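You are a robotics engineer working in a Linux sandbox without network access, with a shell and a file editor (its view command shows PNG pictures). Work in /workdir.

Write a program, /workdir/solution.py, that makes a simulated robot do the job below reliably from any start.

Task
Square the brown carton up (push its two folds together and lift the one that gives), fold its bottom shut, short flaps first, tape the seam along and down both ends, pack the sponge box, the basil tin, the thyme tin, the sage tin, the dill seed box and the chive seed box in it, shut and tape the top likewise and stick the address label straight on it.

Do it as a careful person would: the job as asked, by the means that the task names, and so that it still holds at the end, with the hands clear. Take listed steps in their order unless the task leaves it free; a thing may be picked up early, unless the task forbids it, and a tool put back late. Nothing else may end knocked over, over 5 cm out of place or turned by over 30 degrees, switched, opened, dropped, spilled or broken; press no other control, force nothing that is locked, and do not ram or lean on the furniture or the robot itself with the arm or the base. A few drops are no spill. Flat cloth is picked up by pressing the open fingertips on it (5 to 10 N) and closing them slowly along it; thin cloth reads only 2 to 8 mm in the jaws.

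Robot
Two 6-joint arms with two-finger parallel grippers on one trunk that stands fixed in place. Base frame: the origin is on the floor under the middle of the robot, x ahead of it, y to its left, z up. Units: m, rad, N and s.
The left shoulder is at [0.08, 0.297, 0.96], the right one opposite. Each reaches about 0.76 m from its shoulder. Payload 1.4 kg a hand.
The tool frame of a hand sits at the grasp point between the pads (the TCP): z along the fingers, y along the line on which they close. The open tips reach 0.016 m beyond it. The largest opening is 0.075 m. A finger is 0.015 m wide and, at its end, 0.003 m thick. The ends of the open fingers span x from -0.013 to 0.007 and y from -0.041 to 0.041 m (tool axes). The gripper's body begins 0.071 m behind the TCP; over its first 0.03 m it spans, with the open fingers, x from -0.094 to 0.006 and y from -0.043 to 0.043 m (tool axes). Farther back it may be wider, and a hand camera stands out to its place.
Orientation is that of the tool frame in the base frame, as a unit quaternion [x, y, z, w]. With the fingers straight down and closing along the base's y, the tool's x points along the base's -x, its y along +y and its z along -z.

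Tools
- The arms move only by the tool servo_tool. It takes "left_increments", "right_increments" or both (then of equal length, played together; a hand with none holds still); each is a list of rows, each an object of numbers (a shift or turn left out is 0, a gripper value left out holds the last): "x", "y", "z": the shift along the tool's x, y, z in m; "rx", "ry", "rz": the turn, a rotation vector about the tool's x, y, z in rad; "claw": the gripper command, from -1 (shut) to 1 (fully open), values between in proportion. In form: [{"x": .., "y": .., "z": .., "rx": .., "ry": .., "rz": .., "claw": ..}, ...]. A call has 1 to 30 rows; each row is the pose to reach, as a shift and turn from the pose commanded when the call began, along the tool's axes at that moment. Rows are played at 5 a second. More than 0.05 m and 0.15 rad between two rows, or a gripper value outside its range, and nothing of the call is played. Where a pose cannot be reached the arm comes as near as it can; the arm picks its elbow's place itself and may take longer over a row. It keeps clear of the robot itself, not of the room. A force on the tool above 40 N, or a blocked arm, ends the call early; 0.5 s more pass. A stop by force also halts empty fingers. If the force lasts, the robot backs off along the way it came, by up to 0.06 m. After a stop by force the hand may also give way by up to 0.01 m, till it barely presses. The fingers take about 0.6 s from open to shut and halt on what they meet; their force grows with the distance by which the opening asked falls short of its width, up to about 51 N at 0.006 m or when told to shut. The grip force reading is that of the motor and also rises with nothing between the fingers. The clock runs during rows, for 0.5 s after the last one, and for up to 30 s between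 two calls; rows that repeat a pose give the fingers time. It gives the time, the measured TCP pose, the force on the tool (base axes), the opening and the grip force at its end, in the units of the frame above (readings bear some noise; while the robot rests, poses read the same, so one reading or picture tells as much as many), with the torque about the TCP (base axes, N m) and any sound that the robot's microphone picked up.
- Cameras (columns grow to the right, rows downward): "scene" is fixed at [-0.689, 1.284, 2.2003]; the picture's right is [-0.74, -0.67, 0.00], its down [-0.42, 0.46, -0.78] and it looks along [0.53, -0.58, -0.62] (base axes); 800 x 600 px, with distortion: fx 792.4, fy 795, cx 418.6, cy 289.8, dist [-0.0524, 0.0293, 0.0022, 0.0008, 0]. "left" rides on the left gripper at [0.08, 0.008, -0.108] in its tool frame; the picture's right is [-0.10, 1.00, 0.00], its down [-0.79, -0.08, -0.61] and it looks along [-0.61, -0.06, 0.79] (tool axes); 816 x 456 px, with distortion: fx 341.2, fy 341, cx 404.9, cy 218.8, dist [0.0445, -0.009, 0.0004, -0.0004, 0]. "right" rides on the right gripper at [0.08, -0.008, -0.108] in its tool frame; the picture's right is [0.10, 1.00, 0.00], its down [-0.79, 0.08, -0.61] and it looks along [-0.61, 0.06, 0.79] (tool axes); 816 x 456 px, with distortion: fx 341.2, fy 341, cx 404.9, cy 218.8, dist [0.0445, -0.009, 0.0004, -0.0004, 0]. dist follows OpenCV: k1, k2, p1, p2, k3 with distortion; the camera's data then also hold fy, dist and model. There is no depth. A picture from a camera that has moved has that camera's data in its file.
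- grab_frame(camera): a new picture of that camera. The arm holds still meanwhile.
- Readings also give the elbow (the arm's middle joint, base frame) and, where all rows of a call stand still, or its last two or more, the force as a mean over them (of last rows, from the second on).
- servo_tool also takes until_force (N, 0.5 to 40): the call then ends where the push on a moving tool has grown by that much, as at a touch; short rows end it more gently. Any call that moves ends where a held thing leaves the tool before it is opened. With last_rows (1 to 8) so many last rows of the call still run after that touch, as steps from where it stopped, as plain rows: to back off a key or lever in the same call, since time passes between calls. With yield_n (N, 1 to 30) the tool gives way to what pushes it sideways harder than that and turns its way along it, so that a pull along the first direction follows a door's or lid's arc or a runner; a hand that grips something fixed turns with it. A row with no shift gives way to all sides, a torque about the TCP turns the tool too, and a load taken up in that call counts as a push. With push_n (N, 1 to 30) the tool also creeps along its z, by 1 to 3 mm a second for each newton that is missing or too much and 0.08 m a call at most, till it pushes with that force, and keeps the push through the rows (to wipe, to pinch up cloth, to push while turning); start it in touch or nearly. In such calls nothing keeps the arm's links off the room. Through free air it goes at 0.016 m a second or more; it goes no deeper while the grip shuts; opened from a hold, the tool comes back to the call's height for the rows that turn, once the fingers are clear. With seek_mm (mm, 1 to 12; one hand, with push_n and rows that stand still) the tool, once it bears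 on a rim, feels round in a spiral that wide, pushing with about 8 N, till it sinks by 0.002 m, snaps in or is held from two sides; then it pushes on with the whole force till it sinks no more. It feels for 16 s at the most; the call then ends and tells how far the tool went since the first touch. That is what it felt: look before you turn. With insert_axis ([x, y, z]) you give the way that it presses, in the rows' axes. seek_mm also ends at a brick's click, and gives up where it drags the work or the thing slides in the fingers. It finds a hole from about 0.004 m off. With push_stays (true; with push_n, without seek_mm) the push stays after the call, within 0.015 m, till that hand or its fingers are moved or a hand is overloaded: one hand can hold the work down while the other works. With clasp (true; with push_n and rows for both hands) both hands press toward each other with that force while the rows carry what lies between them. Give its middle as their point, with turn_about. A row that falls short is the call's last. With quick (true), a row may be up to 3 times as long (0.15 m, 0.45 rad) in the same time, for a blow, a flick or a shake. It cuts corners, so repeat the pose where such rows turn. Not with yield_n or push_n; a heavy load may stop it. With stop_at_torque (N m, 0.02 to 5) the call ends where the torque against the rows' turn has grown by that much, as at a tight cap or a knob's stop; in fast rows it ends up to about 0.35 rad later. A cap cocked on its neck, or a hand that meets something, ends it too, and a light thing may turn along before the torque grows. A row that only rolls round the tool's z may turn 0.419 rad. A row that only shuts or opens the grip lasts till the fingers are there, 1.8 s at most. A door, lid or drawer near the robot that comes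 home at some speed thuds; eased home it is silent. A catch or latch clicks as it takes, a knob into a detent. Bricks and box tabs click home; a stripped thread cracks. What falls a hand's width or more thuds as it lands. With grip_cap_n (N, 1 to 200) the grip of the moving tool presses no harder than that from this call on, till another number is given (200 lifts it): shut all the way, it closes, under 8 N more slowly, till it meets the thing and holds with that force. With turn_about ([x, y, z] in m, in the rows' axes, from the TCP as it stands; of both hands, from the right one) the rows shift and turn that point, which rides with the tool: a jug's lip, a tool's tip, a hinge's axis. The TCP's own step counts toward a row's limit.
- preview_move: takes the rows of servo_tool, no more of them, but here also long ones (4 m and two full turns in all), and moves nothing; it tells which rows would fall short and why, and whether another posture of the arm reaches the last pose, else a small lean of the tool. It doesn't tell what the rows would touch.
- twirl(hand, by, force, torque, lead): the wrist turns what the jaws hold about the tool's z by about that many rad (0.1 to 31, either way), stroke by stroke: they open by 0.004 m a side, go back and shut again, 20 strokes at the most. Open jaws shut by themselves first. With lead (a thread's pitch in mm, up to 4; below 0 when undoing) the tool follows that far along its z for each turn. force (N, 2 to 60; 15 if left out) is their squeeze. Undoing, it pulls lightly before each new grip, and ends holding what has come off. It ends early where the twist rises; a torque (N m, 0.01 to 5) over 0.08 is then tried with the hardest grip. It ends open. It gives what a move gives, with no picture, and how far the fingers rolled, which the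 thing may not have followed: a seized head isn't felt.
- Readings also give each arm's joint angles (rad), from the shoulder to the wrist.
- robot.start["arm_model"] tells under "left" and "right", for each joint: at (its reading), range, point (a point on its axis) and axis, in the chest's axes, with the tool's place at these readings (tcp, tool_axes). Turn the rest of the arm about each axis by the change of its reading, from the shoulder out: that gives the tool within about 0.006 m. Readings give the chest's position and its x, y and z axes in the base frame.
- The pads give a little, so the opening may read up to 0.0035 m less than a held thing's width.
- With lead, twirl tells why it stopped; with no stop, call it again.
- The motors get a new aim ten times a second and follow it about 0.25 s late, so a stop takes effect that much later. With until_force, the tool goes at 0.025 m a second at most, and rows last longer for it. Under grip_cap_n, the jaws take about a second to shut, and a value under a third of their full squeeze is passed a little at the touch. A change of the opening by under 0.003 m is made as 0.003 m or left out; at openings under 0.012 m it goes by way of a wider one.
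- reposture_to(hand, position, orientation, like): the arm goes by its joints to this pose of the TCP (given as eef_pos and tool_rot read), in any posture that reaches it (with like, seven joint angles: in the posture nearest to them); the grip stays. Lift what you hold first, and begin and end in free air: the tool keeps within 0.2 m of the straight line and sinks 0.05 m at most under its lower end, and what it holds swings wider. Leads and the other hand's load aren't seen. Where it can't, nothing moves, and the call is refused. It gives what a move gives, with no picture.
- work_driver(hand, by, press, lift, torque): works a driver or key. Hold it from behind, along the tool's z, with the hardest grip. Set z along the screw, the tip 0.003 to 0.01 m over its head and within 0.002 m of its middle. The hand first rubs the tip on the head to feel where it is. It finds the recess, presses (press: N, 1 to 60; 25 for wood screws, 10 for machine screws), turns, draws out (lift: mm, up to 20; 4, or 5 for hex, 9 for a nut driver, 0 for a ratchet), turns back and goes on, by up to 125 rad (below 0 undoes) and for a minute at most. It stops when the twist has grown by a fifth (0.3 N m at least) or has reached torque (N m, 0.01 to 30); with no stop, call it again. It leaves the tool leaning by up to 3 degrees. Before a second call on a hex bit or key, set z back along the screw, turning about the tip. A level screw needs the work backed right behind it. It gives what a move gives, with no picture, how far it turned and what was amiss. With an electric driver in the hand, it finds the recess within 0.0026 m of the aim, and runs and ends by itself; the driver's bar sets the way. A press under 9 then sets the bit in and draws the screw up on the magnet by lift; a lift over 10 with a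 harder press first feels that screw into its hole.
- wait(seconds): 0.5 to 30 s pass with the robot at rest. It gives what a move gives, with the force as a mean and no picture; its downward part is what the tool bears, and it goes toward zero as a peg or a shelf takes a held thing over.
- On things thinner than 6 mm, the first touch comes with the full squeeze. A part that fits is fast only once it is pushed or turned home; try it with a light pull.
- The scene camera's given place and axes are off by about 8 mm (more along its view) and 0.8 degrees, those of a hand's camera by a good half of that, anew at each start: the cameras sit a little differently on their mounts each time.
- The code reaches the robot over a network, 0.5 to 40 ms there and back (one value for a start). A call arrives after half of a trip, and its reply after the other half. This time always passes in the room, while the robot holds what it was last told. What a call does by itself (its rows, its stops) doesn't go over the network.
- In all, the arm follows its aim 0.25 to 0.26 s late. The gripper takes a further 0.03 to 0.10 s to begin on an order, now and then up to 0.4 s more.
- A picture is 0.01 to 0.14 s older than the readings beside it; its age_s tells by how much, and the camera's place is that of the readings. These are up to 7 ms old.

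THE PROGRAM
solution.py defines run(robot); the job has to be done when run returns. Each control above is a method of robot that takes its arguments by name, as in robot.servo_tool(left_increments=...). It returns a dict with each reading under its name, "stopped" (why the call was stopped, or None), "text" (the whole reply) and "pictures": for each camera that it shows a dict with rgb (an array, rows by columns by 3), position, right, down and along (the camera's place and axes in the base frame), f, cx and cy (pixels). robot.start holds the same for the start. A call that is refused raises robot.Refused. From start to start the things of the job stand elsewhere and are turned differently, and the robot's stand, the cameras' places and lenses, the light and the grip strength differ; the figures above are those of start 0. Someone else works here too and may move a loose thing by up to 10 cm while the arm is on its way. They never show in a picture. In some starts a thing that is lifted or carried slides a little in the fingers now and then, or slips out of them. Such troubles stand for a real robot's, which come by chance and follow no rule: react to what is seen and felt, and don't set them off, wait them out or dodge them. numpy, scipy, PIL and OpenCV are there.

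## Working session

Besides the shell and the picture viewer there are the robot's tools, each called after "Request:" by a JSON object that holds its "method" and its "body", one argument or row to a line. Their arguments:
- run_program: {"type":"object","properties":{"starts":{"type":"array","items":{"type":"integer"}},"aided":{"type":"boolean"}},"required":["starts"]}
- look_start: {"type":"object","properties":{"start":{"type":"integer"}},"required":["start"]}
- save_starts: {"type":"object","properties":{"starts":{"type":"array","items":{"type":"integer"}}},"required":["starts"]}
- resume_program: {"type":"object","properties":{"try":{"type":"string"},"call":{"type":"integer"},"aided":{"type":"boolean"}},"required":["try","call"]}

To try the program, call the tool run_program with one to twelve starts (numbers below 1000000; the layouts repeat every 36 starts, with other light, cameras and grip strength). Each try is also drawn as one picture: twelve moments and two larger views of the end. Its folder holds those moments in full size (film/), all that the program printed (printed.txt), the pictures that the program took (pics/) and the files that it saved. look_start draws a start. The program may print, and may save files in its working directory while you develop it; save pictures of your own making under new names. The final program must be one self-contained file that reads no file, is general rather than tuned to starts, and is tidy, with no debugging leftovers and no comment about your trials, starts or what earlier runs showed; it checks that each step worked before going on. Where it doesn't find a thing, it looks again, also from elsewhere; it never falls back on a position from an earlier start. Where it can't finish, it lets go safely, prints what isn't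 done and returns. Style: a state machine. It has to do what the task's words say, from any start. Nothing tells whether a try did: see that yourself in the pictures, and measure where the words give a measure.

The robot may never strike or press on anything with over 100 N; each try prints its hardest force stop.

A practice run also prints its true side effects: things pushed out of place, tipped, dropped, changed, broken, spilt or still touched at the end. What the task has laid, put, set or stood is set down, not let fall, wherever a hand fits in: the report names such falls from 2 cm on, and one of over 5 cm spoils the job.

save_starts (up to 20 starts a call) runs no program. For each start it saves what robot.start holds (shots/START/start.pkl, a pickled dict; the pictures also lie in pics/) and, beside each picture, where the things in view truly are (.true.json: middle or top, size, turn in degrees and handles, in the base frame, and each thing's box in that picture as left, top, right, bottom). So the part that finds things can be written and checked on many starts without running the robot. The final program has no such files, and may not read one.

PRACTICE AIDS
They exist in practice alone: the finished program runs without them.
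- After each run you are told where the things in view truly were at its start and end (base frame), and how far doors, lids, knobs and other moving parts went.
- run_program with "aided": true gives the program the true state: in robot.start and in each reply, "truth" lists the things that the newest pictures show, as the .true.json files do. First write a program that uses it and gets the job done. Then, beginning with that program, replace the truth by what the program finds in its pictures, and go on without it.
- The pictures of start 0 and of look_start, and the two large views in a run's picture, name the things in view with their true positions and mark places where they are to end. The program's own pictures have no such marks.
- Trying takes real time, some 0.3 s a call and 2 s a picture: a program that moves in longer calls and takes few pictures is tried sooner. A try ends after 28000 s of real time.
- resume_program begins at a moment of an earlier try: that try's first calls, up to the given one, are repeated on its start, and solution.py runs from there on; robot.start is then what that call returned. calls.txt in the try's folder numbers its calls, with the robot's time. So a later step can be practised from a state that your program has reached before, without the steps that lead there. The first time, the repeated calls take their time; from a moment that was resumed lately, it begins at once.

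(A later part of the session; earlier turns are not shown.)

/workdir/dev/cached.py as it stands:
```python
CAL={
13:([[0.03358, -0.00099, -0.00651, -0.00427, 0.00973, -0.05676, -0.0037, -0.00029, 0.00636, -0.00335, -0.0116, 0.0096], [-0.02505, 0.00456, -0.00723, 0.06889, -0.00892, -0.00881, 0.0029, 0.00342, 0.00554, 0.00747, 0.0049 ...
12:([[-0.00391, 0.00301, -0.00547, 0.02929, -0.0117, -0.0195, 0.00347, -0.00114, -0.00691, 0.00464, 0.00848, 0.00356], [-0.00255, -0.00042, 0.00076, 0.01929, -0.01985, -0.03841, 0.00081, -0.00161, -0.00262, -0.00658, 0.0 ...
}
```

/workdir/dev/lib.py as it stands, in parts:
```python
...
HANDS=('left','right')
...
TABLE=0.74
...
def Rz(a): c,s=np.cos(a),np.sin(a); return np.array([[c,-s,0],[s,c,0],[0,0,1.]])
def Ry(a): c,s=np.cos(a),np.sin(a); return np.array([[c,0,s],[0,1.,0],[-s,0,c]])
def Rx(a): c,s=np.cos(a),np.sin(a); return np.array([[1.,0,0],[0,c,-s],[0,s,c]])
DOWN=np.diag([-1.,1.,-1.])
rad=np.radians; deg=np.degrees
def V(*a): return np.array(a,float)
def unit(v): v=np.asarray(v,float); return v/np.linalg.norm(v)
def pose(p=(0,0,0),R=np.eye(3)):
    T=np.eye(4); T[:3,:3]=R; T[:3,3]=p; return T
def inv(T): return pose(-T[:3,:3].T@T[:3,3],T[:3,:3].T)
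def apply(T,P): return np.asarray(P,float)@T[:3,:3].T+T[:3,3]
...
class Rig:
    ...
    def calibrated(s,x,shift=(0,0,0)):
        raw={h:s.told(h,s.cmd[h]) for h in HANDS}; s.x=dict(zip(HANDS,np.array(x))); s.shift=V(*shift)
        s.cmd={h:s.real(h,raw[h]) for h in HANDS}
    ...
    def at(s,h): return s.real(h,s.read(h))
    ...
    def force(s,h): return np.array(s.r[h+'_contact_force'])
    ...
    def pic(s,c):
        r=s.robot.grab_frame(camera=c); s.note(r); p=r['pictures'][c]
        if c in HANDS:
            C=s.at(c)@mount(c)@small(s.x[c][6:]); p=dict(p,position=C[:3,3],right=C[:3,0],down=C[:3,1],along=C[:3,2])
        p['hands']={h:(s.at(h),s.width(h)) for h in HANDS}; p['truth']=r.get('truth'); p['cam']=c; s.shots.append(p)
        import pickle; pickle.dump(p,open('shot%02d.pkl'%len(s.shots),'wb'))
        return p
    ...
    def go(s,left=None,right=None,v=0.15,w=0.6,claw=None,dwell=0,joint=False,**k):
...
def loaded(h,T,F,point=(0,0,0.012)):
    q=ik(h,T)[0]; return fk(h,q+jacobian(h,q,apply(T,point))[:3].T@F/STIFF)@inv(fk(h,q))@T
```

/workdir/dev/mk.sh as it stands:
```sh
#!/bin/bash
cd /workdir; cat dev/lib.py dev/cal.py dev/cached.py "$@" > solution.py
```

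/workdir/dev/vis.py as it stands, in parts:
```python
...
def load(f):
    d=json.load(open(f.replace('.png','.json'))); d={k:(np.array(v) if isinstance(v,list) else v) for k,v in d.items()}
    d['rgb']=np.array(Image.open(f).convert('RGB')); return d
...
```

```bash
cd /workdir; cat dev/e5.py; cat dev/cal.py; cat dev/cached.py; cat dev/vis.py dev/sm.py dev/mont.py; ls runs; ls runs/* | tail -40
```

```text
def run(robot):
    g=Rig(robot); g.calibrated(*CAL[13]); h='right'; rng=np.random.default_rng(0); A=[];B=[]
    for R in (Ry(-0.6)@DOWN,Rx(0.5)@Ry(-0.3)@DOWN,Rz(0.8)@Rx(-0.4)@DOWN):
        T=lambda x,y,z:tip(np.eye(4),(0.42+x,-0.05+y,0.752+z),R)
        g.go(right=T(0,0,0.05),joint=True,claw=-1)
        for z in (0,-0.008,-0.016,-0.024,-0.016,-0.008,0.01):
            g.go(right=T(0,0,z),v=0.04,dwell=3)
            qc=ik(h,g.told(h,g.cmd[h]))[0]; qm=ik(h,g.read(h))[0]
            tau=jacobian(h,qm,g.read(h)[:3,3]).T@np.r_[g.force(h),g.r[h+'_wrist_torque']]
            A.append(qm-qc); B.append(tau)
        g.go(right=T(0,0,0.05))
    A=np.array(A);B=np.array(B)
    print(np.c_[deg(A),B].round(2)[::2]); print((A*B).sum(0)/(A*A).sum(0))
# ---------------------------------------------------------------- calibration
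def gravity_torques(h,q):
    (sh,el,fa,w),B,T=chain(h,q); s=SIDE[h]
    across=B[:,1]; palm=w+T[:3,:3]@V(0.005,0,0.07)
    loads=[((sh+el)/2,1.4,1),((el+fa)/2,1.0,2),((fa+w)/2,0.45,3),(w,0.4,4),(palm,0.75,5)]
    axes=[(sh,V(0,0,0)),(sh,across),(el,across),(fa,across),(w,s*B[:,0]),(w,s*T[:3,2])]
    return np.array([sum(np.cross(c-o,V(0,0,-9.81*m))@a for c,m,k in loads if k>=j) for j,(o,a) in enumerate(axes)])
GIVE=rad(V(0,0.03,0.03,0.3,0.3,0)); PLAY=rad(V(0,0.05,0.1,0.15,0.15,0.15))
def droop(h,q):
    t=gravity_torques(h,q); return GIVE*t+PLAY*np.tanh(t/0.05)
def normalised(pic,uv):
    K=np.array([[pic['f'],0,pic['cx']],[0,pic['fy'],pic['cy']],[0,0,1]])
    return cv2.undistortPoints(np.array(uv,float).reshape(-1,1,2),K,np.array(pic['dist'])).reshape(-1,2)
def find_tracks(shots):
    sift=cv2.SIFT_create(nfeatures=2500,contrastThreshold=0.012)
    grey=[cv2.cvtColor(s['pic']['rgb'],cv2.COLOR_RGB2GRAY) for s in shots]
    free={}
    for h in HANDS:
        a=np.array([g for g,s in zip(grey,shots) if s['hand']==h])
        m=(np.percentile(a,80,axis=0)<0.55*np.median(a)+15).astype('uint8'); m[420:]=1
        free[h]=cv2.resize(1-cv2.dilate(m,np.ones((11,11))),None,fx=2,fy=2,interpolation=cv2.INTER_NEAREST)
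    spots,marks=[],[]
    for g,s in zip(grey,shots):
        g=cv2.resize(np.clip(g*(120/np.median(g)),0,255).astype('uint8'),None,fx=2,fy=2,interpolation=cv2.INTER_CUBIC)
        k,d=sift.detectAndCompute(g,free[s['hand']])
        spots.append(normalised(s['pic'],np.array([x.pt for x in k])/2-0.375)); marks.append(np.sqrt(d/d.sum(1,keepdims=True)))
    root={}
    def find(a):
        while root.setdefault(a,a)!=a: a=root[a]
        return a
    for i in range(len(shots)):
        for j in range(i):
            S=marks[i]@marks[j].T; best=S.argmax(1); rows=np.arange(len(S)); top=S[rows,best]
            mutual=S.argmax(0)[best]==rows; S[rows,best]=0
            good=np.flatnonzero(mutual&(1-top<0.6*(1-S.max(1))))
            if len(good)<15: continue
            _,ok=cv2.findEssentialMat(spots[i][good],spots[j][best[good]],np.eye(3),cv2.RANSAC,0.999,0.8/341)
            if ok is None or ok.sum()<12: continue
            for a in good[ok.ravel()>0]: root[find((i,a))]=find((j,best[a]))
    groups={}
    for a in list(root): groups.setdefault(find(a),[]).append(a)
    return [[(i,*spots[i][k]) for i,k in g] for g in groups.values() if len({i for i,_ in g})==len(g)>=3]
PRIOR=np.r_[rad([1.2,0.4,0.5,2.5,1.5,1.5]),[0.003,0.003,0.004],rad([0.6,0.6,0.6])]
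JITTER=np.r_[[0.0005]*3,rad([0.08]*3)]
def small(x): return pose(x[:3],rv(x[3:]))
def camera_pose(h,q,x): return fk(h,q+x[:6]+droop(h,q))@mount(h)@small(x[6:])
def adjust(shots,tracks,verbose=False):
    n=len(shots); arm=[HANDS.index(s['hand']) for s in shots]
    x=np.zeros((2,12)); jit=np.zeros((n,6))
    def cameras(): return np.array([camera_pose(s['hand'],s['q'],x[a])@small(j) for s,a,j in zip(shots,arm,jit)])
    C=cameras(); X=[]; obs=[]
    for t in tracks:
        t=np.array(t); i=t[:,0].astype(int)
        d=np.einsum('nij,nj->ni',C[i,:3,:3],np.c_[t[:,1:],np.ones(len(t))]); d/=np.linalg.norm(d,axis=1)[:,None]
        Q=np.eye(3)-d[:,:,None]*d[:,None,:]
        if np.linalg.eigvalsh(Q.sum(0))[0]<0.02: continue
        p=np.linalg.solve(Q.sum(0),np.einsum('nij,nj->i',Q,C[i,:3,3]))
        if 0.2<p[0]<1.2 and 0.6<p[2]<1.3 and (((p-C[i,:3,3])*d).sum(1)>0.1).all():
            obs+=[(k,len(X),u,v) for k,u,v in t]; X.append(p)
    obs=np.array(obs); X=np.array(X); I,J,U=obs[:,0].astype(int),obs[:,1].astype(int),obs[:,2:]
    sigma=np.r_[PRIOR,PRIOR,np.tile(JITTER,n)]; px=0.5/341
    for it in range(25):
        C=cameras(); c=np.einsum('nji,nj->ni',C[I,:3,:3],X[J]-C[I,:3,3]); c[:,2]=np.maximum(c[:,2],0.05)
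        r=(c[:,:2]/c[:,2:]-U)/px; size=np.linalg.norm(r,axis=1); w=1/(1+(size/max(1.2,60*0.7**it))**2)
        D=np.zeros((len(c),2,3)); D[:,0,0]=D[:,1,1]=1/c[:,2]; D[:,:,2]=-c[:,:2]/c[:,2:]**2; D/=px
        Jc=np.concatenate([-D,np.cross(D,c[:,None,:])],axis=2); Jp=D@C[I,:3,:3].transpose(0,2,1)
        Hp=np.zeros((len(X),3,3))+np.eye(3)*10; gp=np.zeros((len(X),3)); Hc=np.zeros((n,6,6)); gc=np.zeros((n,6)); E=np.zeros((len(X),n,6,3))
        Wc=(Jc*w[:,None,None]).transpose(0,2,1); Wp=(Jp*w[:,None,None]).transpose(0,2,1)
        np.add.at(Hp,J,Wp@Jp); np.add.at(gp,J,(Wp@r[:,:,None])[...,0]); np.add.at(Hc,I,Wc@Jc); np.add.at(gc,I,(Wc@r[:,:,None])[...,0]); E[J,I]=Wc@Jp
        E=E.reshape(len(X),n*6,3); Hi=np.linalg.inv(Hp); EH=E@Hi
        H=block_diag(*Hc)-np.tensordot(EH,E,([0,2],[0,2])); g=gc.ravel()-np.einsum('pij,pj->i',EH,gp)
        M=np.c_[np.zeros((n*6,24)),np.eye(n*6)]
        for k,(s,a) in enumerate(zip(shots,arm)):
            back=inv(camera_pose(s['hand'],s['q'],x[a]))
            for m in range(12):
                d=back@camera_pose(s['hand'],s['q'],x[a]+np.eye(12)[m]*1e-5); M[k*6:k*6+6,a*12+m]=np.r_[d[:3,3],logr(d[:3,:3])]/1e-5
        A=M.T@H@M+np.diag(sigma**-2.); step=-np.linalg.solve(A,M.T@g+np.r_[x.ravel(),jit.ravel()]/sigma**2)
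        x+=step[:24].reshape(2,12); jit+=step[24:].reshape(n,6)
        X-=np.einsum('pij,pj->pi',Hi,gp+np.einsum('pji,j->pi',E,M@step))
    return x,dict(X=X,C=cameras(),jit=jit,cov=np.linalg.inv(A)[:24,:24],px=np.median(size)*0.5,count=np.bincount(I,w>0.5,n))
CAL={
13:([[0.03358, -0.00099, -0.00651, -0.00427, 0.00973, -0.05676, -0.0037, -0.00029, 0.00636, -0.00335, -0.0116, 0.0096], [-0.02505, 0.00456, -0.00723, 0.06889, -0.00892, -0.00881, 0.0029, 0.00342, 0.00554, 0.00747, 0.00491, -0.00377]],(-0.001, 0.009, 0.0015)),
12:([[-0.00391, 0.00301, -0.00547, 0.02929, -0.0117, -0.0195, 0.00347, -0.00114, -0.00691, 0.00464, 0.00848, 0.00356], [-0.00255, -0.00042, 0.00076, 0.01929, -0.01985, -0.03841, 0.00081, -0.00161, -0.00262, -0.00658, 0.00511, -0.00524]],(0.007, 0.001, 0.002)),
}
import json,numpy as np,cv2
from PIL import Image
def load(f):
    d=json.load(open(f.replace('.png','.json'))); d={k:(np.array(v) if isinstance(v,list) else v) for k,v in d.items()}
    d['rgb']=np.array(Image.open(f).convert('RGB')); return d
def proj(p,P):
    R=np.array([p['right'],p['down'],p['along']]); c=(np.asarray(P)-p['position'])@R.T
    x,y=c[...,0]/c[...,2],c[...,1]/c[...,2]; k1,k2,p1,p2,k3=p['dist']; r=x*x+y*y; g=1+k1*r+k2*r*r+k3*r**3
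    return np.stack([p['cx']+p['f']*(x*g+2*p1*x*y+p2*(r+2*x*x)),p['cy']+p['fy']*(y*g+p1*(r+2*y*y)+2*p2*x*y)],-1)
def ray(p,uv):
    K=np.array([[p['f'],0,p['cx']],[0,p['fy'],p['cy']],[0,0,1]])
    n=cv2.undistortPoints(np.array(uv,float).reshape(-1,1,2),K,p['dist']).reshape(-1,2)
    return np.c_[n,np.ones(len(n))]@np.array([p['right'],p['down'],p['along']])
def onz(p,uv,z):
    d=ray(p,uv); return p['position']+d*((z-p['position'][2])/d[:,2])[:,None]
def ortho(p,c,z,half=(0.16,0.1),res=0.0004,yaw=0,grid=0.02,gam=0.6):
    a=np.arange(half[0],-half[0],-res); b=np.arange(half[1],-half[1],-res); A,B=np.meshgrid(a,b,indexing='ij')
    P=np.stack([c[0]+A*np.cos(yaw)-B*np.sin(yaw),c[1]+A*np.sin(yaw)+B*np.cos(yaw),A*0+z],-1)
    uv=proj(p,P).astype('f4'); im=cv2.remap(p['rgb'],uv[...,0],uv[...,1],cv2.INTER_CUBIC)
    im=((im/255.)**gam*255).astype('uint8').copy()
    if grid:
      for g in np.arange(-20,21)*grid:
        i=int(round((half[0]-g)/res)); j=int(round((half[1]-g)/res))
        if 0<=i<len(a): im[i,::3]=(0,255,255); cv2.putText(im,'%d'%round(g*1e3),(2,i),0,0.35,(255,255,255))
        if 0<=j<len(b): im[::3,j]=(0,255,255); cv2.putText(im,'%d'%round(g*1e3),(j,10),0,0.35,(255,255,255))
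    return im
import pickle
def shot(run,k): return pickle.load(open(f'/workdir/runs/{run}/shot{k:02d}.pkl','rb'))
def plane(p,O,A,B,ra,rb,res=0.0005,grid=0.02,gam=0.5):
    """columns along A (ra), rows along B (rb)"""
    a=np.arange(*ra,res); b=np.arange(*rb,res); Bb,Aa=np.meshgrid(b,a,indexing='ij')
    uv=proj(p,O+Aa[...,None]*A+Bb[...,None]*B).astype('f4'); im=cv2.remap(p['rgb'],uv[...,0],uv[...,1],cv2.INTER_CUBIC)
    im=((im/255.)**gam*255).astype('uint8').copy()
    for g in (np.arange(-30,31)*grid if grid else []):
        i=int(round((g-rb[0])/res)); j=int(round((g-ra[0])/res))
        if 0<=i<len(b): im[i,::4]=(0,255,255); cv2.putText(im,'%d'%round(g*1e3),(2,i),0,0.35,(255,255,0))
        if 0<=j<len(a): im[::4,j]=(0,255,255); cv2.putText(im,'%d'%round(g*1e3),(j,10),0,0.35,(255,255,0))
    return im
import sys; sys.path.insert(0,'/workdir/dev')
from vis import *
import glob,argparse
from PIL import ImageDraw
a=argparse.ArgumentParser(); a.add_argument('run'); a.add_argument('ks',nargs='*',type=int); a.add_argument('-c',type=int,default=2); a.add_argument('-s',type=float,default=1.0); a.add_argument('-g',type=float,default=0.7); a.add_argument('-crop',type=int,nargs=4)
a=a.parse_args()
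run=sorted(glob.glob(f'/workdir/runs/{a.run}*'))[-1].split('/')[-1]
ks=a.ks or sorted(int(f.split('shot')[-1][:-4]) for f in glob.glob(f'/workdir/runs/{run}/shot*.pkl'))
ims=[]
for k in ks:
    p=shot(run,k); im=Image.fromarray((255*(p['rgb']/255.)**a.g).astype('uint8'))
    if p['cam']!='scene':
        if p['down'][2]>0: im=im.rotate(180)
    elif a.crop: im=im.crop(a.crop); im=im.resize((int(im.width*456/im.height),456),Image.BICUBIC)
    else: im=im.resize((608,456),Image.LANCZOS)
    im=im.resize((int(im.width*a.s),int(im.height*a.s)),Image.LANCZOS); ImageDraw.Draw(im).text((3,3),f"{k} {p['cam']} {p.get('tag','')}",fill=(255,255,0)); ims.append(im)
w=max(i.width for i in ims); h=max(i.height for i in ims); W=Image.new('RGB',(w*a.c,h*((len(ims)+a.c-1)//a.c)))
for i,im in enumerate(ims): W.paste(im,((i%a.c)*w,(i//a.c)*h))
W.save('/tmp/m.png')
import sys
from PIL import Image, ImageDraw
def mont(files,out='/tmp/m.png',cols=2,scale=1.0,flip=False):
    ims=[Image.open(f).convert('RGB') for f in files]
    if flip: ims=[im.rotate(180) for im in ims]
    ims=[im.resize((int(im.width*scale),int(im.height*scale)),Image.LANCZOS) for im in ims]
    w=max(i.width for i in ims); h=max(i.height for i in ims)
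    W=Image.new('RGB',(w*cols,h*((len(ims)+cols-1)//cols)))
    for i,im in enumerate(ims):
        ImageDraw.Draw(im).text((3,3),files[i].split('/')[-1],fill=(255,255,0))
        W.paste(im,((i%cols)*w,(i//cols)*h))
    W.save(out)
if __name__=='__main__':
    import argparse
    a=argparse.ArgumentParser(); a.add_argument('files',nargs='+'); a.add_argument('-c',type=int,default=2); a.add_argument('-s',type=float,default=1.0); a.add_argument('-o',default='/tmp/m.png'); a.add_argument('-f',action='store_true')
    a=a.parse_args(); mont(a.files,a.o,a.c,a.s,a.f)
002_start3
003_start13
004_start12
004_start13
005_start13
006_start13
007_start13
008_start13
009_start13
010_start13
011_start13
012_start13
runs/009_start13:
calls.txt
film
film.png
pics
printed.txt
solution.py

runs/010_start13:
calls.txt
film
film.png
pics
printed.txt
shot01.pkl
shot02.pkl
solution.py

runs/011_start13:
calls.txt
film
film.png
pics
printed.txt
shot01.pkl
shot02.pkl
shot03.pkl
solution.py

runs/012_start13:
calls.txt
film
film.png
pics
printed.txt
shot01.pkl
shot02.pkl
shot03.pkl
shot04.pkl
solution.py
```

```bash
cd /workdir; cat runs/012_start13/calls.txt; cat runs/012_start13/printed.txt; python dev/sm.py 012; ls shots/13 shots/13/pics; cat shots/13/pics/*scene*.true.json | head -150
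```

```text
1 2.6 s servo_tool
2 4.6 s servo_tool
3 6.4 s servo_tool
4 7.7 s servo_tool
5 7.8 s grab_frame
6 7.8 s grab_frame
7 9.0 s servo_tool
8 10.3 s servo_tool
9 12.3 s servo_tool
10 12.4 s grab_frame
11 12.4 s grab_frame
 backT=0 back wall=178 frontB=0 leftB=0 leftT=0 left wall=2 ([0.393, 0.087, 0.742], -81.0, 0)
tips [array([-10. , 110.4,   3.8]), array([  -6.7, -258.3,   10.2])]
10 [5.3, 5.3] [ 1.2 11.  -1.6] [ 6.3 -9.7 -2.5] [array([-11.2, 108. ,   4.7]), array([ -10.1, -256.2,   21.2])] 0
shots/13:
pics
start.pkl

shots/13/pics:
000_left.json
000_left.png
000_left.true.json
000_right.json
000_right.png
000_right.true.json
000_scene.json
000_scene.png
000_scene.true.json
{"time_s": 0.0, "things": [{"name": "brown carton", "centre": [0.397, 0.074, 0.742], "size": [0.22, 0.101, 0.004], "yaw": -80.0, "tilt": 0, "foot_top_z": [0.74, 0.743]}, {"name": "sponge box", "centre": [0.458, 0.271, 0.77], "size": [0.08, 0.052, 0.042], "yaw": 175.0, "tilt": 0, "foot_top_z": [0.749, 0.791], "box": [294, 163, 346, 215]}, {"name": "brown carton inside", "top": [0.353, 0.067, 0.818], "size": [0.208, 0.138], "yaw": -80.0}, {"name": "basil tin", "centre": [0.385, 0.453, 0.765], "size": [0.05, 0.05, 0.032], "yaw": 164.0, "tilt": 0, "foot_top_z": [0.749, 0.781], "box": [215, 140, 243, 169]}, {"name": "thyme tin", "centre": [0.373, 0.366, 0.765], "size": [0.05, 0.05, 0.032], "yaw": 172.0, "tilt": 0, "foot_top_z": [0.749, 0.781], "box": [241, 172, 269, 202]}, {"name": "sage tin", "centre": [0.361, 0.279, 0.765], "size": [0.05, 0.05, 0.032], "yaw": -180.0, "tilt": 0, "foot_top_z": [0.749, 0.781], "box": [267, 206, 295, 237]}, {"name": "dill seed box", "centre": [0.482, 0.442, 0.761], "size": [0.06, 0.042, 0.024], "yaw": 169.0, "tilt": 0, "foot_top_z": [0.749, 0.773], "box": [259, 110, 290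, 147]}, {"name": "chive seed box", "centre": [0.471, 0.36, 0.761], "size": [0.06, 0.042, 0.024], "yaw": 172.0, "tilt": 0, "foot_top_z": [0.749, 0.773], "box": [275, 140, 313, 177]}, {"name": "address label", "centre": [0.402, -0.449, 0.824], "size": [0.076, 0.114, 0.0], "yaw": -90.0, "tilt": 0, "foot_top_z": [0.823, 0.825], "box": [556, 436, 635, 519]}, {"name": "brown carton front bottom flap", "centre": [0.309, 0.059, 0.742], "handles": [[0.274, 0.089, 0.742]], "moves": "turns", "axis": [-0.17, 0.99, 0.0], "pivot": [0.347, 0.066, 0.742], "now": 0.0, "shut_open": [90.0, 0.0], "box": [285, 304, 339, 343]}, {"name": "brown carton left bottom flap", "centre": [0.307, 0.094, 0.748], "handles": [[0.282, 0.066, 0.749]], "moves": "turns", "axis": [0.17, -0.99, 0.03], "pivot": [0.345, 0.101, 0.748], "now": 0.0, "shut_open": [90.0, 0.0], "box": [286, 272, 339, 340]}, {"name": "brown carton back bottom flap", "centre": [0.334, -0.089, 0.751], "handles": [[0.311, -0.129, 0.751]], "moves": "turns", "axis": [0.17, -0.99, 0.0], "pivot": [0.372, -0.082, 0.751], "now": 0.0, "shut_open": [90.0, 0.0], "box": [378, 323, 471, 416]}, {"name": "goods board", "centre": [0.423, 0.359, 0.744], "size": [0.19, 0.27, 0.009], "yaw": 172.0, "tilt": 0, "foot_top_z": [0.74, 0.749], "box": [199, 103, 349, 257]}, {"name": "brown carton left wall", "centre": [0.391, 0.109, 0.748], "moves": "turns", "axis": [-0.99, -0.17, 0.0], "pivot": [0.403, 0.035, 0.749], "now": 2.0, "shut_open": [90.0, 0.0], "box": [309, 256, 402, 305]}, {"name": "brown carton back wall", "centre": [0.422, -0.074, 0.751], "moves": "turns", "axis": [-0.99, -0.17, 0.0], "pivot": [0.44, -0.182, 0.749], "now": 178.0, "shut_open": [90.0, 0.0], "box": [382, 273, 504, 384]}, {"name": "brown carton left top flap", "centre": [0.474, 0.123, 0.748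], "handles": [[0.504, 0.128, 0.748]], "moves": "turns", "axis": [-0.17, 0.99, -0.03], "pivot": [0.437, 0.117, 0.748], "now": 0.0, "shut_open": [90.0, 0.0], "box": [372, 210, 425, 273]}]}
```

View /tmp/m.png

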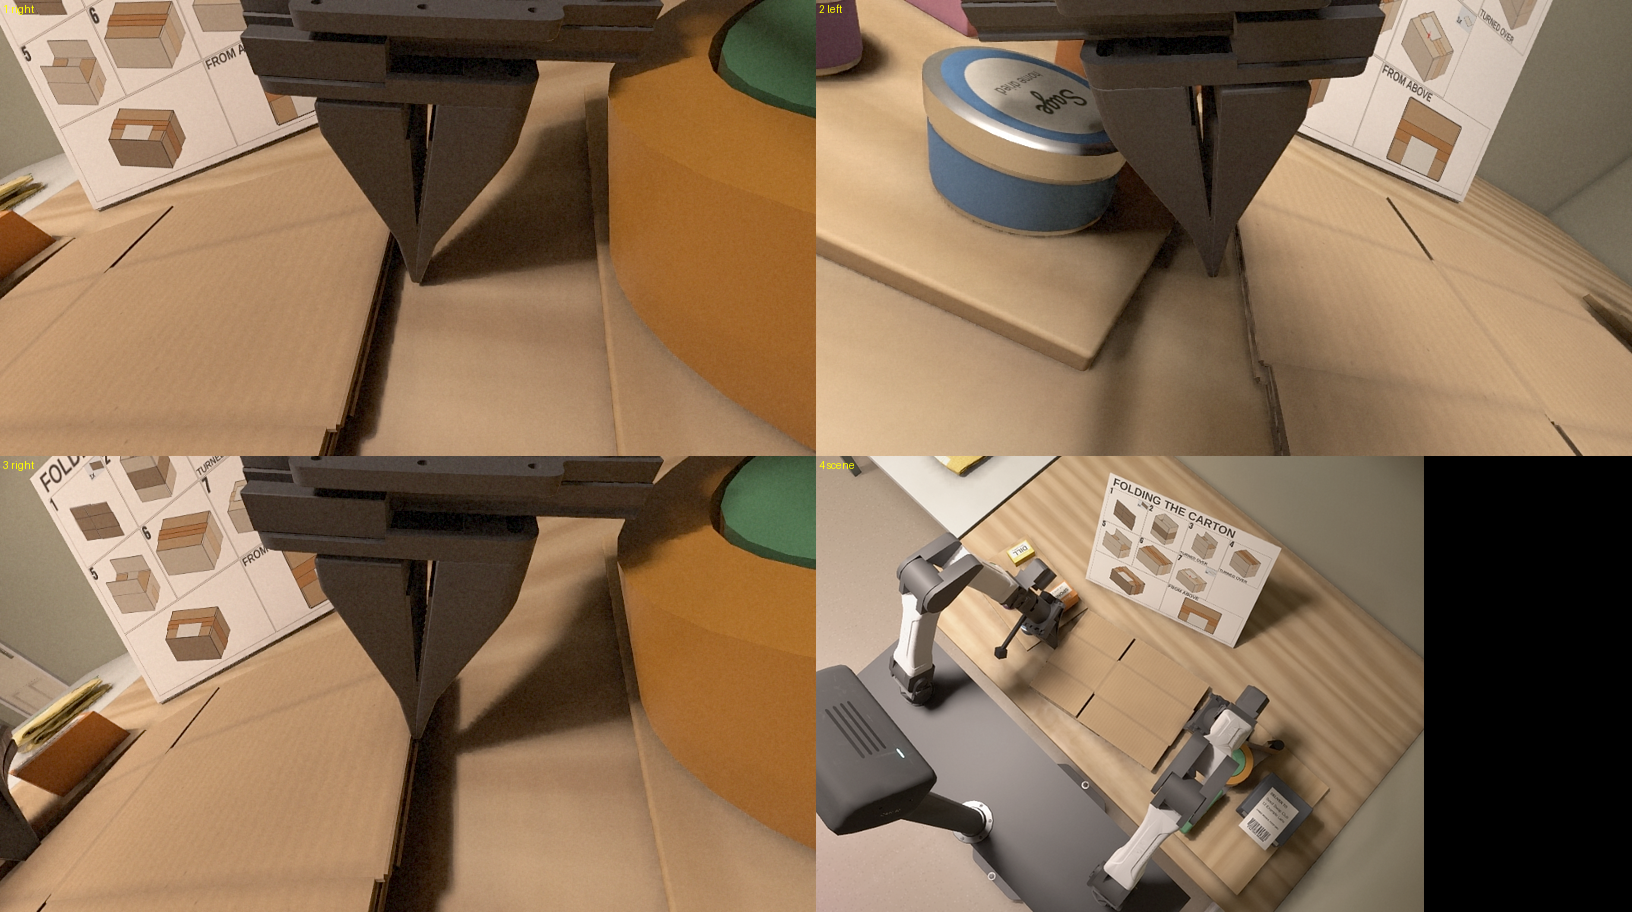

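View /workdir/runs/012_start13/film.png

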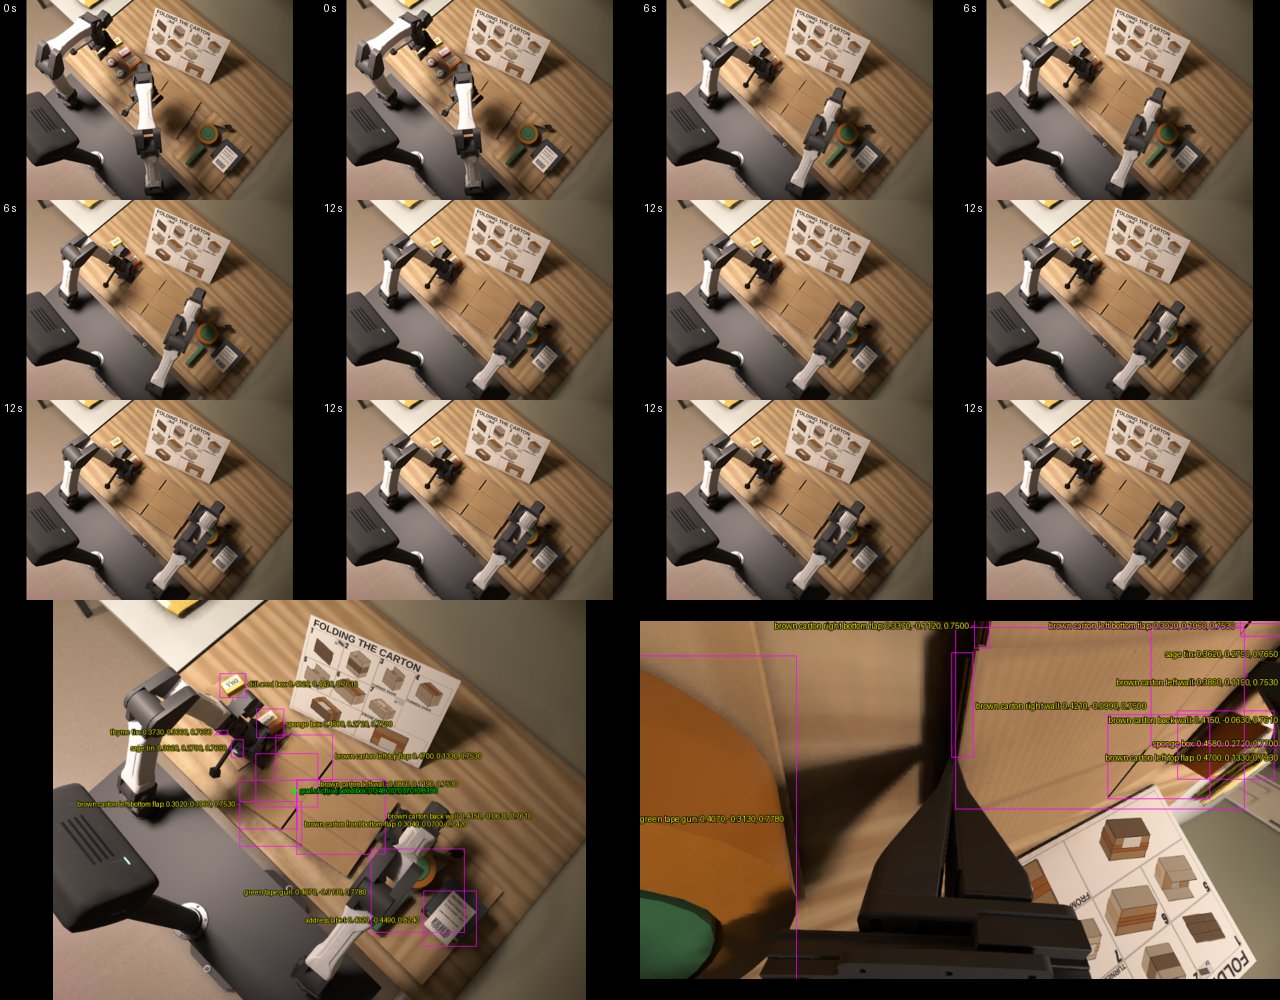

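```bash
cd /workdir; cat > dev/tools.py <<'EOF'
import pickle,glob
def state(g,tag=''):
    t=g.r.get('truth') or []; d={x['name']:x for x in t}
    o=' '.join(n.replace('brown carton ','').replace(' flap','').replace('bottom','B').replace(' top','T').replace(' B','B')+'=%.0f'%x['now'] for n,x in sorted(d.items()) if 'now' in x)
    c=d.get('brown carton'); print(tag,o,(c['centre'],c['yaw'],c['tilt']) if c else '')
def carton_frame(g):
    t=g.truth['brown carton']; return pose([*t['centre'][:2],TABLE],Rz(rad(t['yaw']+90)))
def tip(C,p,R,off=(0,0,0.016)):
    """tool pose whose point `off` is at p, both in frame C"""
    return C@pose(p,R)@pose(-V(*off))
def begin(robot,start=13):
    g=Rig(robot); g.calibrated(*CAL[start]); g.mem={}; g.calls=0
    if robot.start['clock']>0:
        for f in sorted(glob.glob(f'/workdir/runs/*_start{start}/marks.pkl'),reverse=True):
            m=[x for x in pickle.load(open(f,'rb')) if abs(x['clock']-robot.start['clock'])<0.06 and np.allclose(x['pos'],robot.start['right_eef_pos'],atol=3e-4)]
            if m: g.cmd=m[-1]['cmd']; g.mem=m[-1]['mem']; g.truth={**m[-1]['truth'],**g.truth}; print('resumed',f,m[-1]['tag']); break
        else: raise SystemExit('no mark')
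    g.marks=[]
    return g
def mark(g,tag):
    g.marks.append(pickle.loads(pickle.dumps(dict(tag=tag,clock=g.r['clock'],pos=g.r['right_eef_pos'],cmd=g.cmd,mem=g.mem,truth=g.truth)))); pickle.dump(g.marks,open('marks.pkl','wb')); print('MARK',tag,g.r['clock'])
EOF
cat > dev/e6.py <<'EOF'
def run(robot):
    g=begin(robot); C=carton_frame(g); Y=C[:3,1]
    RL=Ry(-0.15)@DOWN
    def fold(y,z,F,t,h): return loaded(h,tip(C,(-0.01,y,z),Rx(t)@RL),C[:3,:3]@V(*F))
    R=lambda y,z,f=0,t=0.5:fold(y,z,(0,f,0),t,'right')
    L=lambda y,z,f=0,t=0.5:fold(y,z,(0,-f,0),-t,'left')
    def ang(): return [t['now'] for t in g.r['truth'] if t['name'].endswith('wall')][:1]
    g.go(left=L(0.14,0.1),right=R(-0.275,0.1,0,0),joint=True,claw=-1)
    g.go(left=L(0.14,0.003),right=R(-0.275,0.004,0,0),v=0.08)
    g.go(right=R(-0.245,0.004,1,0),v=0.03); g.go(right=R(-0.255,0.004,0,0.4),v=0.03)
    C=carton_frame(g); Y=C[:3,1]; state(g)
    zl,zr=0.002,0.007
    g.go(left=L(0.117,zl),right=R(-0.267,zr),v=0.03,dwell=1)
    g.go(left=L(0.112,zl,4),right=R(-0.262,zr,4),v=0.03,dwell=1)
    g.go(left=L(0.112,zl,10),right=R(-0.262,zr+0.012,10),v=0.03,dwell=2)
    def arc(a,f):
        a=rad(a); s=-0.075*(1-np.cos(a)); c=V(0,-0.11-0.152*np.cos(a),0.002+0.152*np.sin(a)); d=unit(V(0,0.112,0.002)-c)
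        return fold(0.112+s,zl,-d*f,-0.5-0.45*max(0,a-0.8),'left'),fold(c[1]+s,c[2],d*f,0.5+0.3*a,'right')
    last=7
    for a,f in ((15,7),(25,5),(40,4),(60,3),(80,3),(90,3),(100,3),(90,0),(80,0),(70,0),(60,0)):
        P=[arc(b,f) for b in np.linspace(last,a,4)[1:]]; last=a
        g.go(left=[p[0] for p in P],right=[p[1] for p in P],v=0.05)
        print(a,ang(),g.force('left'),g.force('right'),[(apply(inv(C)@g.at(h),(0,0,0.016))*1e3).round(1) for h in HANDS],g.truth['brown carton'])
        if a in (25,100): g.pic('right'); g.pic('scene')
        mark(g,a)
    state(g)
EOF
dev/mk.sh dev/tools.py dev/e6.py
```

```text
(no output)
```

Request:
{"method": "run_program", "body": {
  "starts": [13],
  "aided": true
}}

```text
start 13: the program ran to its end; ended at 28 s after 22 calls; force stops 2, the hardest at 48 N; side effects: none; picture: runs/013_start13/film.png
truly, at the start (base frame, m): brown carton middle [0.397, 0.074, 0.742], turned -80.0 degrees; sponge box middle [0.458, 0.271, 0.77], turned 175.0 degrees; brown carton inside top [0.353, 0.067, 0.818], turned -80.0 degrees; basil tin middle [0.385, 0.453, 0.765], turned 164.0 degrees; thyme tin middle [0.373, 0.366, 0.765], turned 172.0 degrees; sage tin middle [0.361, 0.279, 0.765], turned -180.0 degrees; dill seed box middle [0.482, 0.442, 0.761], turned 169.0 degrees; chive seed box middle [0.471, 0.36, 0.761], turned 172.0 degrees; address label middle [0.402, -0.449, 0.824], turned -90.0 degrees; brown carton front bottom flap middle [0.309, 0.059, 0.742], turned to 0.0 degrees (shut 90.0, open 0.0); brown carton left bottom flap middle [0.307, 0.094, 0.748], turned to 0.0 degrees (shut 90.0, open 0.0); brown carton back bottom flap middle [0.334, -0.089, 0.751], turned to 0.0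 degrees (shut 90.0, open 0.0); goods board middle [0.423, 0.359, 0.744], turned 172.0 degrees; brown carton left wall middle [0.391, 0.109, 0.748], turned to 2.0 degrees (shut 90.0, open 0.0); brown carton back wall middle [0.422, -0.074, 0.751], turned to 178.0 degrees (shut 90.0, open 0.0); brown carton left top flap middle [0.474, 0.123, 0.748], turned to 0.0 degrees (shut 90.0, open 0.0)
truly, at the end (base frame, m): brown carton middle [0.427, 0.005, 0.742], turned -84.0 degrees; sponge box middle [0.458, 0.272, 0.77], turned 175.0 degrees; brown carton inside top [0.382, 0.0, 0.818], turned -84.0 degrees; basil tin middle [0.385, 0.453, 0.765], turned 164.0 degrees; thyme tin middle [0.373, 0.366, 0.765], turned 172.0 degrees; sage tin middle [0.362, 0.279, 0.765], turned -180.0 degrees; dill seed box middle [0.482, 0.442, 0.761], turned 170.0 degrees; chive seed box middle [0.471, 0.361, 0.761], turned 172.0 degrees; address label middle [0.4, -0.462, 0.824], turned -87.0 degrees; brown carton back wall middle [0.442, -0.145, 0.751], turned to 178.0 degrees (shut 90.0, open 0.0); brown carton left wall middle [0.423, 0.04, 0.748], turned to 2.0 degrees (shut 90.0, open 0.0); brown carton left bottom flap middle [0.339, 0.031, 0.748], turned to 0.0 degrees (shut 90.0, open 0.0); brown carton back bottom flap middle [0.354, -0.154, 0.751], turned to 0.1 degrees (shut 90.0, open 0.0); brown carton back top flap middle [0.53, -0.136, 0.751], turned to 0.1 degrees (shut 90.0, open 0.0); brown carton front bottom flap middle [0.338, -0.004, 0.742], turned to 0.1 degrees (shut 90.0, open 0.0); brown carton left top flap middle [0.508, 0.048, 0.748], turned to 0.0 degrees (shut 90.0, open 0.0)
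truly, parts that move: brown carton front bottom flap turns from 90 (shut) to 0 (open) degrees: 0 at the start, 0 to 0.1 on the way, 0.1 at the end; brown carton left bottom flap turns from 90 (shut) to 0 (open) degrees: 0 at the start, 0 to 0 on the way, 0 at the end; brown carton back bottom flap turns from 90 (shut) to 0 (open) degrees: 0 at the start, 0 to 0.1 on the way, 0.1 at the end; brown carton left wall turns from 90 (shut) to 0 (open) degrees: 2 at the start, 2 to 3 on the way, 2 at the end; brown carton back wall turns from 90 (shut) to 0 (open) degrees: 178 at the start, 177 to 178 on the way, 178 at the end; brown carton left top flap turns from 90 (shut) to 0 (open) degrees: 0 at the start, 0 to 0 on the way, 0 at the end; brown carton back top flap turns from 90 (shut) to 0 (open) degrees: 0 at the start, 0 to 0.1 on the way, 0.1 at the end; brown carton right wall turns from 90 (shut) to 0 (open) degrees: 3 at the start, 2 to 3 on the way, 2 at the end
6 (left hand): the force on the tool passed its limit at 48 N (the readings are from after the stop); the commanded pose is now the measured one []
60 [2.0] [0.7 4.5 6.2] [0.2 0.2 2. ] [array([-10.6, 103. ,   1.1]), array([  -5. , -251.3,  107.8])] {'name': 'brown carton', 'centre': [0.399, 0.077, 0.742], 'size': [0.22, 0.101, 0.004], 'yaw': -78.0, 'tilt': 0, 'foot_top_z': [0.74, 0.744]}
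MARK 60 18.0
  STOP 19.1 stopped in row 3 (left hand): the force on the tool passed its limit at 40 N (the readings are from after the stop); the commanded pose is now the measured one []
80 [2.0] [-2.4 -0.5  0.2] [1.6 0.3 1.1] [array([-10.9,  96.5,   1.7]), array([  -7.2, -239.8,  116.9])] {'name': 'brown carton', 'centre': [0.4, 0.07, 0.742], 'size': [0.22, 0.101, 0.004], 'yaw': -78.0, 'tilt': 0, 'foot_top_z': [0.74, 0.743]}
MARK 80 19.1
90 [2.0] [-1.2 13.   8.2] [ 4.8 -1.  -0.6] [array([ 0.6, 39. ,  6. ]), array([ -10. , -185. ,  149.2])] {'name': 'brown carton', 'centre': [0.428, 0.02, 0.742], 'size': [0.22, 0.101, 0.004], 'yaw': -82.0, 'tilt': 0, 'foot_top_z': [0.74, 0.744]}
MARK 90 21.3
100 [2.0] [-0.5 13.6 10.4] [ 0.  -1.7  2.5] [array([ 0.6, 25. ,  5.5]), array([  -9.5, -173.4,  146.9])] {'name': 'brown carton', 'centre': [0.427, 0.005, 0.742], 'size': [0.22, 0.101, 0.004], 'yaw': -84.0, 'tilt': 0, 'foot_top_z': [0.74, 0.744]}
MARK 100 22.5
90 [2.0] [ 0.9 -0.4 -3.1] [ 2.8  0.5 -2.1] [array([-8.2, 36.2,  2. ]), array([ -10.3, -184.7,  152.4])] {'name': 'brown carton', 'centre': [0.427, 0.005, 0.742], 'size': [0.22, 0.101, 0.004], 'yaw': -84.0, 'tilt': 0, 'foot_top_z': [0.74, 0.743]}
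MARK 90 24.0
80 [2.0] [ 2.1  0.  -0.7] [-6.6  1.   0. ] [array([-10.4,  48. ,   2.1]), array([  -8.7, -198.4,  151.7])] {'name': 'brown carton', 'centre': [0.427, 0.005, 0.742], 'size': [0.22, 0.101, 0.004], 'yaw': -84.0, 'tilt': 0, 'foot_top_z': [0.74, 0.743]}
MARK 80 25.2
70 [2.0] [ 0.2 -0.6 -4.8] [1.8 0.3 0.1] [array([-11. ,  60.7,   2.3]), array([ -10.4, -211.3,  144.1])] {'name': 'brown carton', 'centre': [0.427, 0.005, 0.742], 'size': [0.22, 0.101, 0.004], 'yaw': -84.0, 'tilt': 0, 'foot_top_z': [0.74, 0.743]}
MARK 70 26.3
60 [178.0] [ 1.7  0.  -3.5] [-3.2  0.9  0. ] [array([-11.1,  72.7,   2.4]), array([ -10.4, -223.2,  135.4])] {'name': 'brown carton', 'centre': [0.427, 0.005, 0.742], 'size': [0.22, 0.101, 0.004], 'yaw': -84.0, 'tilt': 0, 'foot_top_z': [0.74, 0.743]}
MARK 60 27.5
 backB=0 backT=0 back wall=178 frontB=0 leftB=0 leftT=0 left wall=2 ([0.427, 0.005, 0.742], -84.0, 0)
```

```bash
cd /workdir; cut -c1-220 runs/013_start13/printed.txt | head -14; python dev/sm.py 013 -s 0.8
```

```text
 backT=0 back wall=178 frontB=0 leftB=0 leftT=0 left wall=2 ([0.393, 0.087, 0.742], -81.0, 0)
15 [2.9] [-1.5  8.1  0.8] [ 4.6 -6.3 -2.7] [array([ -9.4, 105.6,   4.8]), array([ -11.4, -259.9,   38.8])] {'name': 'brown carton', 'centre': [0.393, 0.081, 0.75], 'size': [0.22, 0.101, 0.004], 'yaw': -81.0, 'tilt': 4, '
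MARK 15 13.4
25 [3.0] [-2.8  7.7  2.8] [ 5.8 -5.6 -2. ] [array([ -9.8, 104.1,   4. ]), array([ -10.7, -258.7,   62.9])] {'name': 'brown carton', 'centre': [0.393, 0.08, 0.756], 'size': [0.22, 0.101, 0.004], 'yaw': -81.0, 'tilt': 8, '
MARK 25 14.6
40 [3.0] [-3.2 14.3  8.1] [ 2.5 -7.4 -1.8] [array([-10.4, 101.6,   2. ]), array([  -7., -254.,   91.])] {'name': 'brown carton', 'centre': [0.394, 0.08, 0.765], 'size': [0.22, 0.101, 0.004], 'yaw': -81.0, 'tilt': 12, 'fo
MARK 40 16.4
  STOP 18.0 stopped in row 6 (left hand): the force on the tool passed its limit at 48 N (the readings are from after the stop); the commanded pose is now the measured one []
60 [2.0] [0.7 4.5 6.2] [0.2 0.2 2. ] [array([-10.6, 103. ,   1.1]), array([  -5. , -251.3,  107.8])] {'name': 'brown carton', 'centre': [0.399, 0.077, 0.742], 'size': [0.22, 0.101, 0.004], 'yaw': -78.0, 'tilt': 0, 'foot_
MARK 60 18.0
  STOP 19.1 stopped in row 3 (left hand): the force on the tool passed its limit at 40 N (the readings are from after the stop); the commanded pose is now the measured one []
80 [2.0] [-2.4 -0.5  0.2] [1.6 0.3 1.1] [array([-10.9,  96.5,   1.7]), array([  -7.2, -239.8,  116.9])] {'name': 'brown carton', 'centre': [0.4, 0.07, 0.742], 'size': [0.22, 0.101, 0.004], 'yaw': -78.0, 'tilt': 0, 'foot_
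MARK 80 19.1
90 [2.0] [-1.2 13.   8.2] [ 4.8 -1.  -0.6] [array([ 0.6, 39. ,  6. ]), array([ -10. , -185. ,  149.2])] {'name': 'brown carton', 'centre': [0.428, 0.02, 0.742], 'size': [0.22, 0.101, 0.004], 'yaw': -82.0, 'tilt': 0, 'foo
```

View /tmp/m.png

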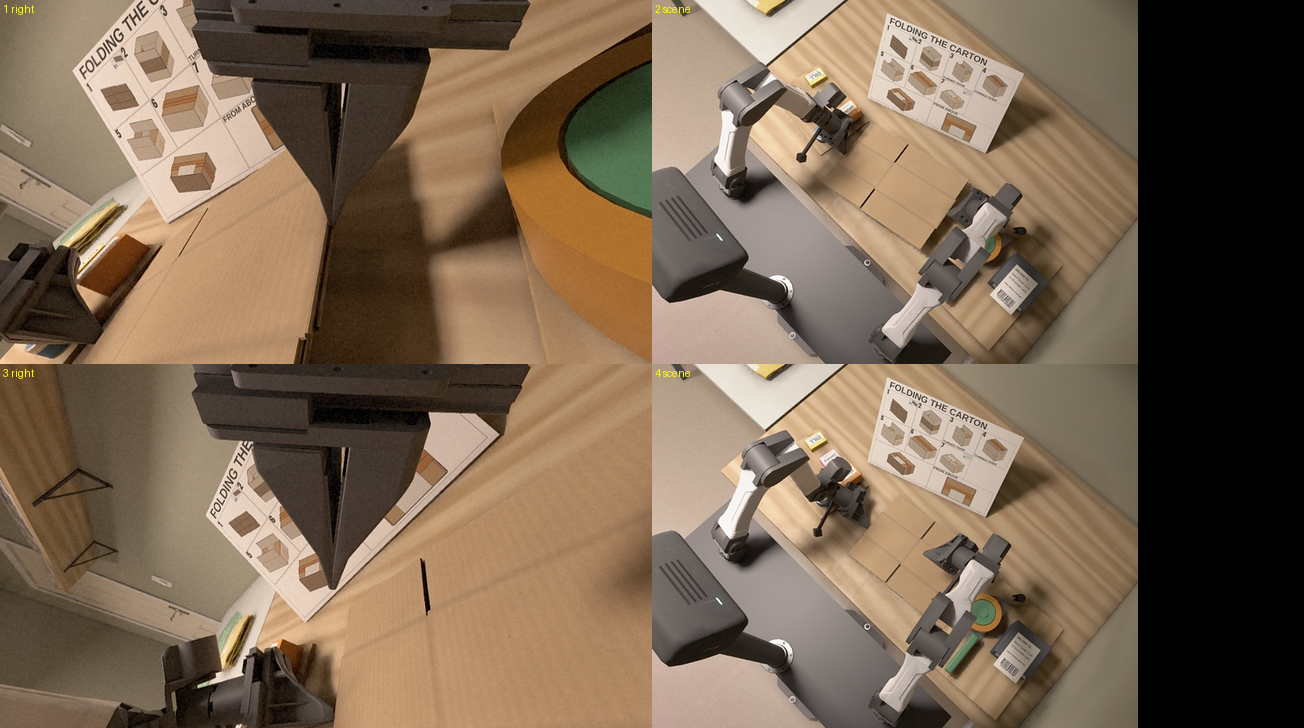

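```bash
cd /workdir; cat > dev/e6.py <<'EOF'
def run(robot):
    g=begin(robot); C=carton_frame(g); Y=C[:3,1]
    RL=Ry(-0.15)@DOWN
    def fold(y,z,F,t,h): return loaded(h,tip(C,(-0.01,y,z),Rx(t)@RL),C[:3,:3]@V(*F))
    R=lambda y,z,f=0,t=0.5:fold(y,z,(0,f,0),t,'right')
    L=lambda y,z,f=0,t=0.5:fold(y,z,(0,-f,0),-t,'left')
    def ang(): return [t['now'] for t in g.r['truth'] if t['name'].endswith('wall')][:1]
    g.go(left=L(0.14,0.1),right=R(-0.275,0.1,0,0),joint=True,claw=-1)
    g.go(left=L(0.14,0.003),right=R(-0.275,0.004,0,0),v=0.08)
    g.go(right=R(-0.245,0.004,1,0),v=0.03); g.go(right=R(-0.255,0.004,0,0.4),v=0.03)
    C=carton_frame(g); Y=C[:3,1]; state(g)
    zl,zr=0.002,0.007
    g.go(left=L(0.117,zl),right=R(-0.267,zr),v=0.03,dwell=1)
    g.go(left=L(0.112,zl,4),right=R(-0.262,zr,4),v=0.03,dwell=1)
    g.go(left=L(0.112,zl,12),right=R(-0.262,zr+0.008,12),v=0.03,dwell=2)
    def arc(a,f):
        a=rad(a); s=0; c=V(0,-0.11-0.152*np.cos(a),0.002+0.152*np.sin(a)); d=unit(V(0,0.112,0.002)-c)
        return fold(0.112+s,zl,-d*f,-0.5,'left'),fold(c[1]+s,c[2],d*f,0.5+0.1*a,'right')
    last=5
    for a,f in ((9,17),(15,18),(25,18),(35,16),(45,13),(55,10),(65,8),(75,7),(85,6),(75,0),(65,0),(55,0),(45,0),(35,0)):
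        P=[arc(b,f) for b in np.linspace(last,a,3)[1:]]; last=a
        ok=g.go(left=[p[0] for p in P],right=[p[1] for p in P],v=0.04,dwell=2)
        c=g.truth['brown carton']
        print(a,f,ang(),g.force('left'),g.force('right'),*[(apply(inv(C)@g.at(h),(0,0,0.016))*1e3).round(1) for h in HANDS],c['centre'],c['yaw'],c['tilt'])
        if a in (25,85): g.pic('right'); g.pic('scene')
        if not ok or c['tilt']>10: break
    state(g)
EOF
dev/mk.sh dev/tools.py dev/e6.py
```

```text
(no output)
```

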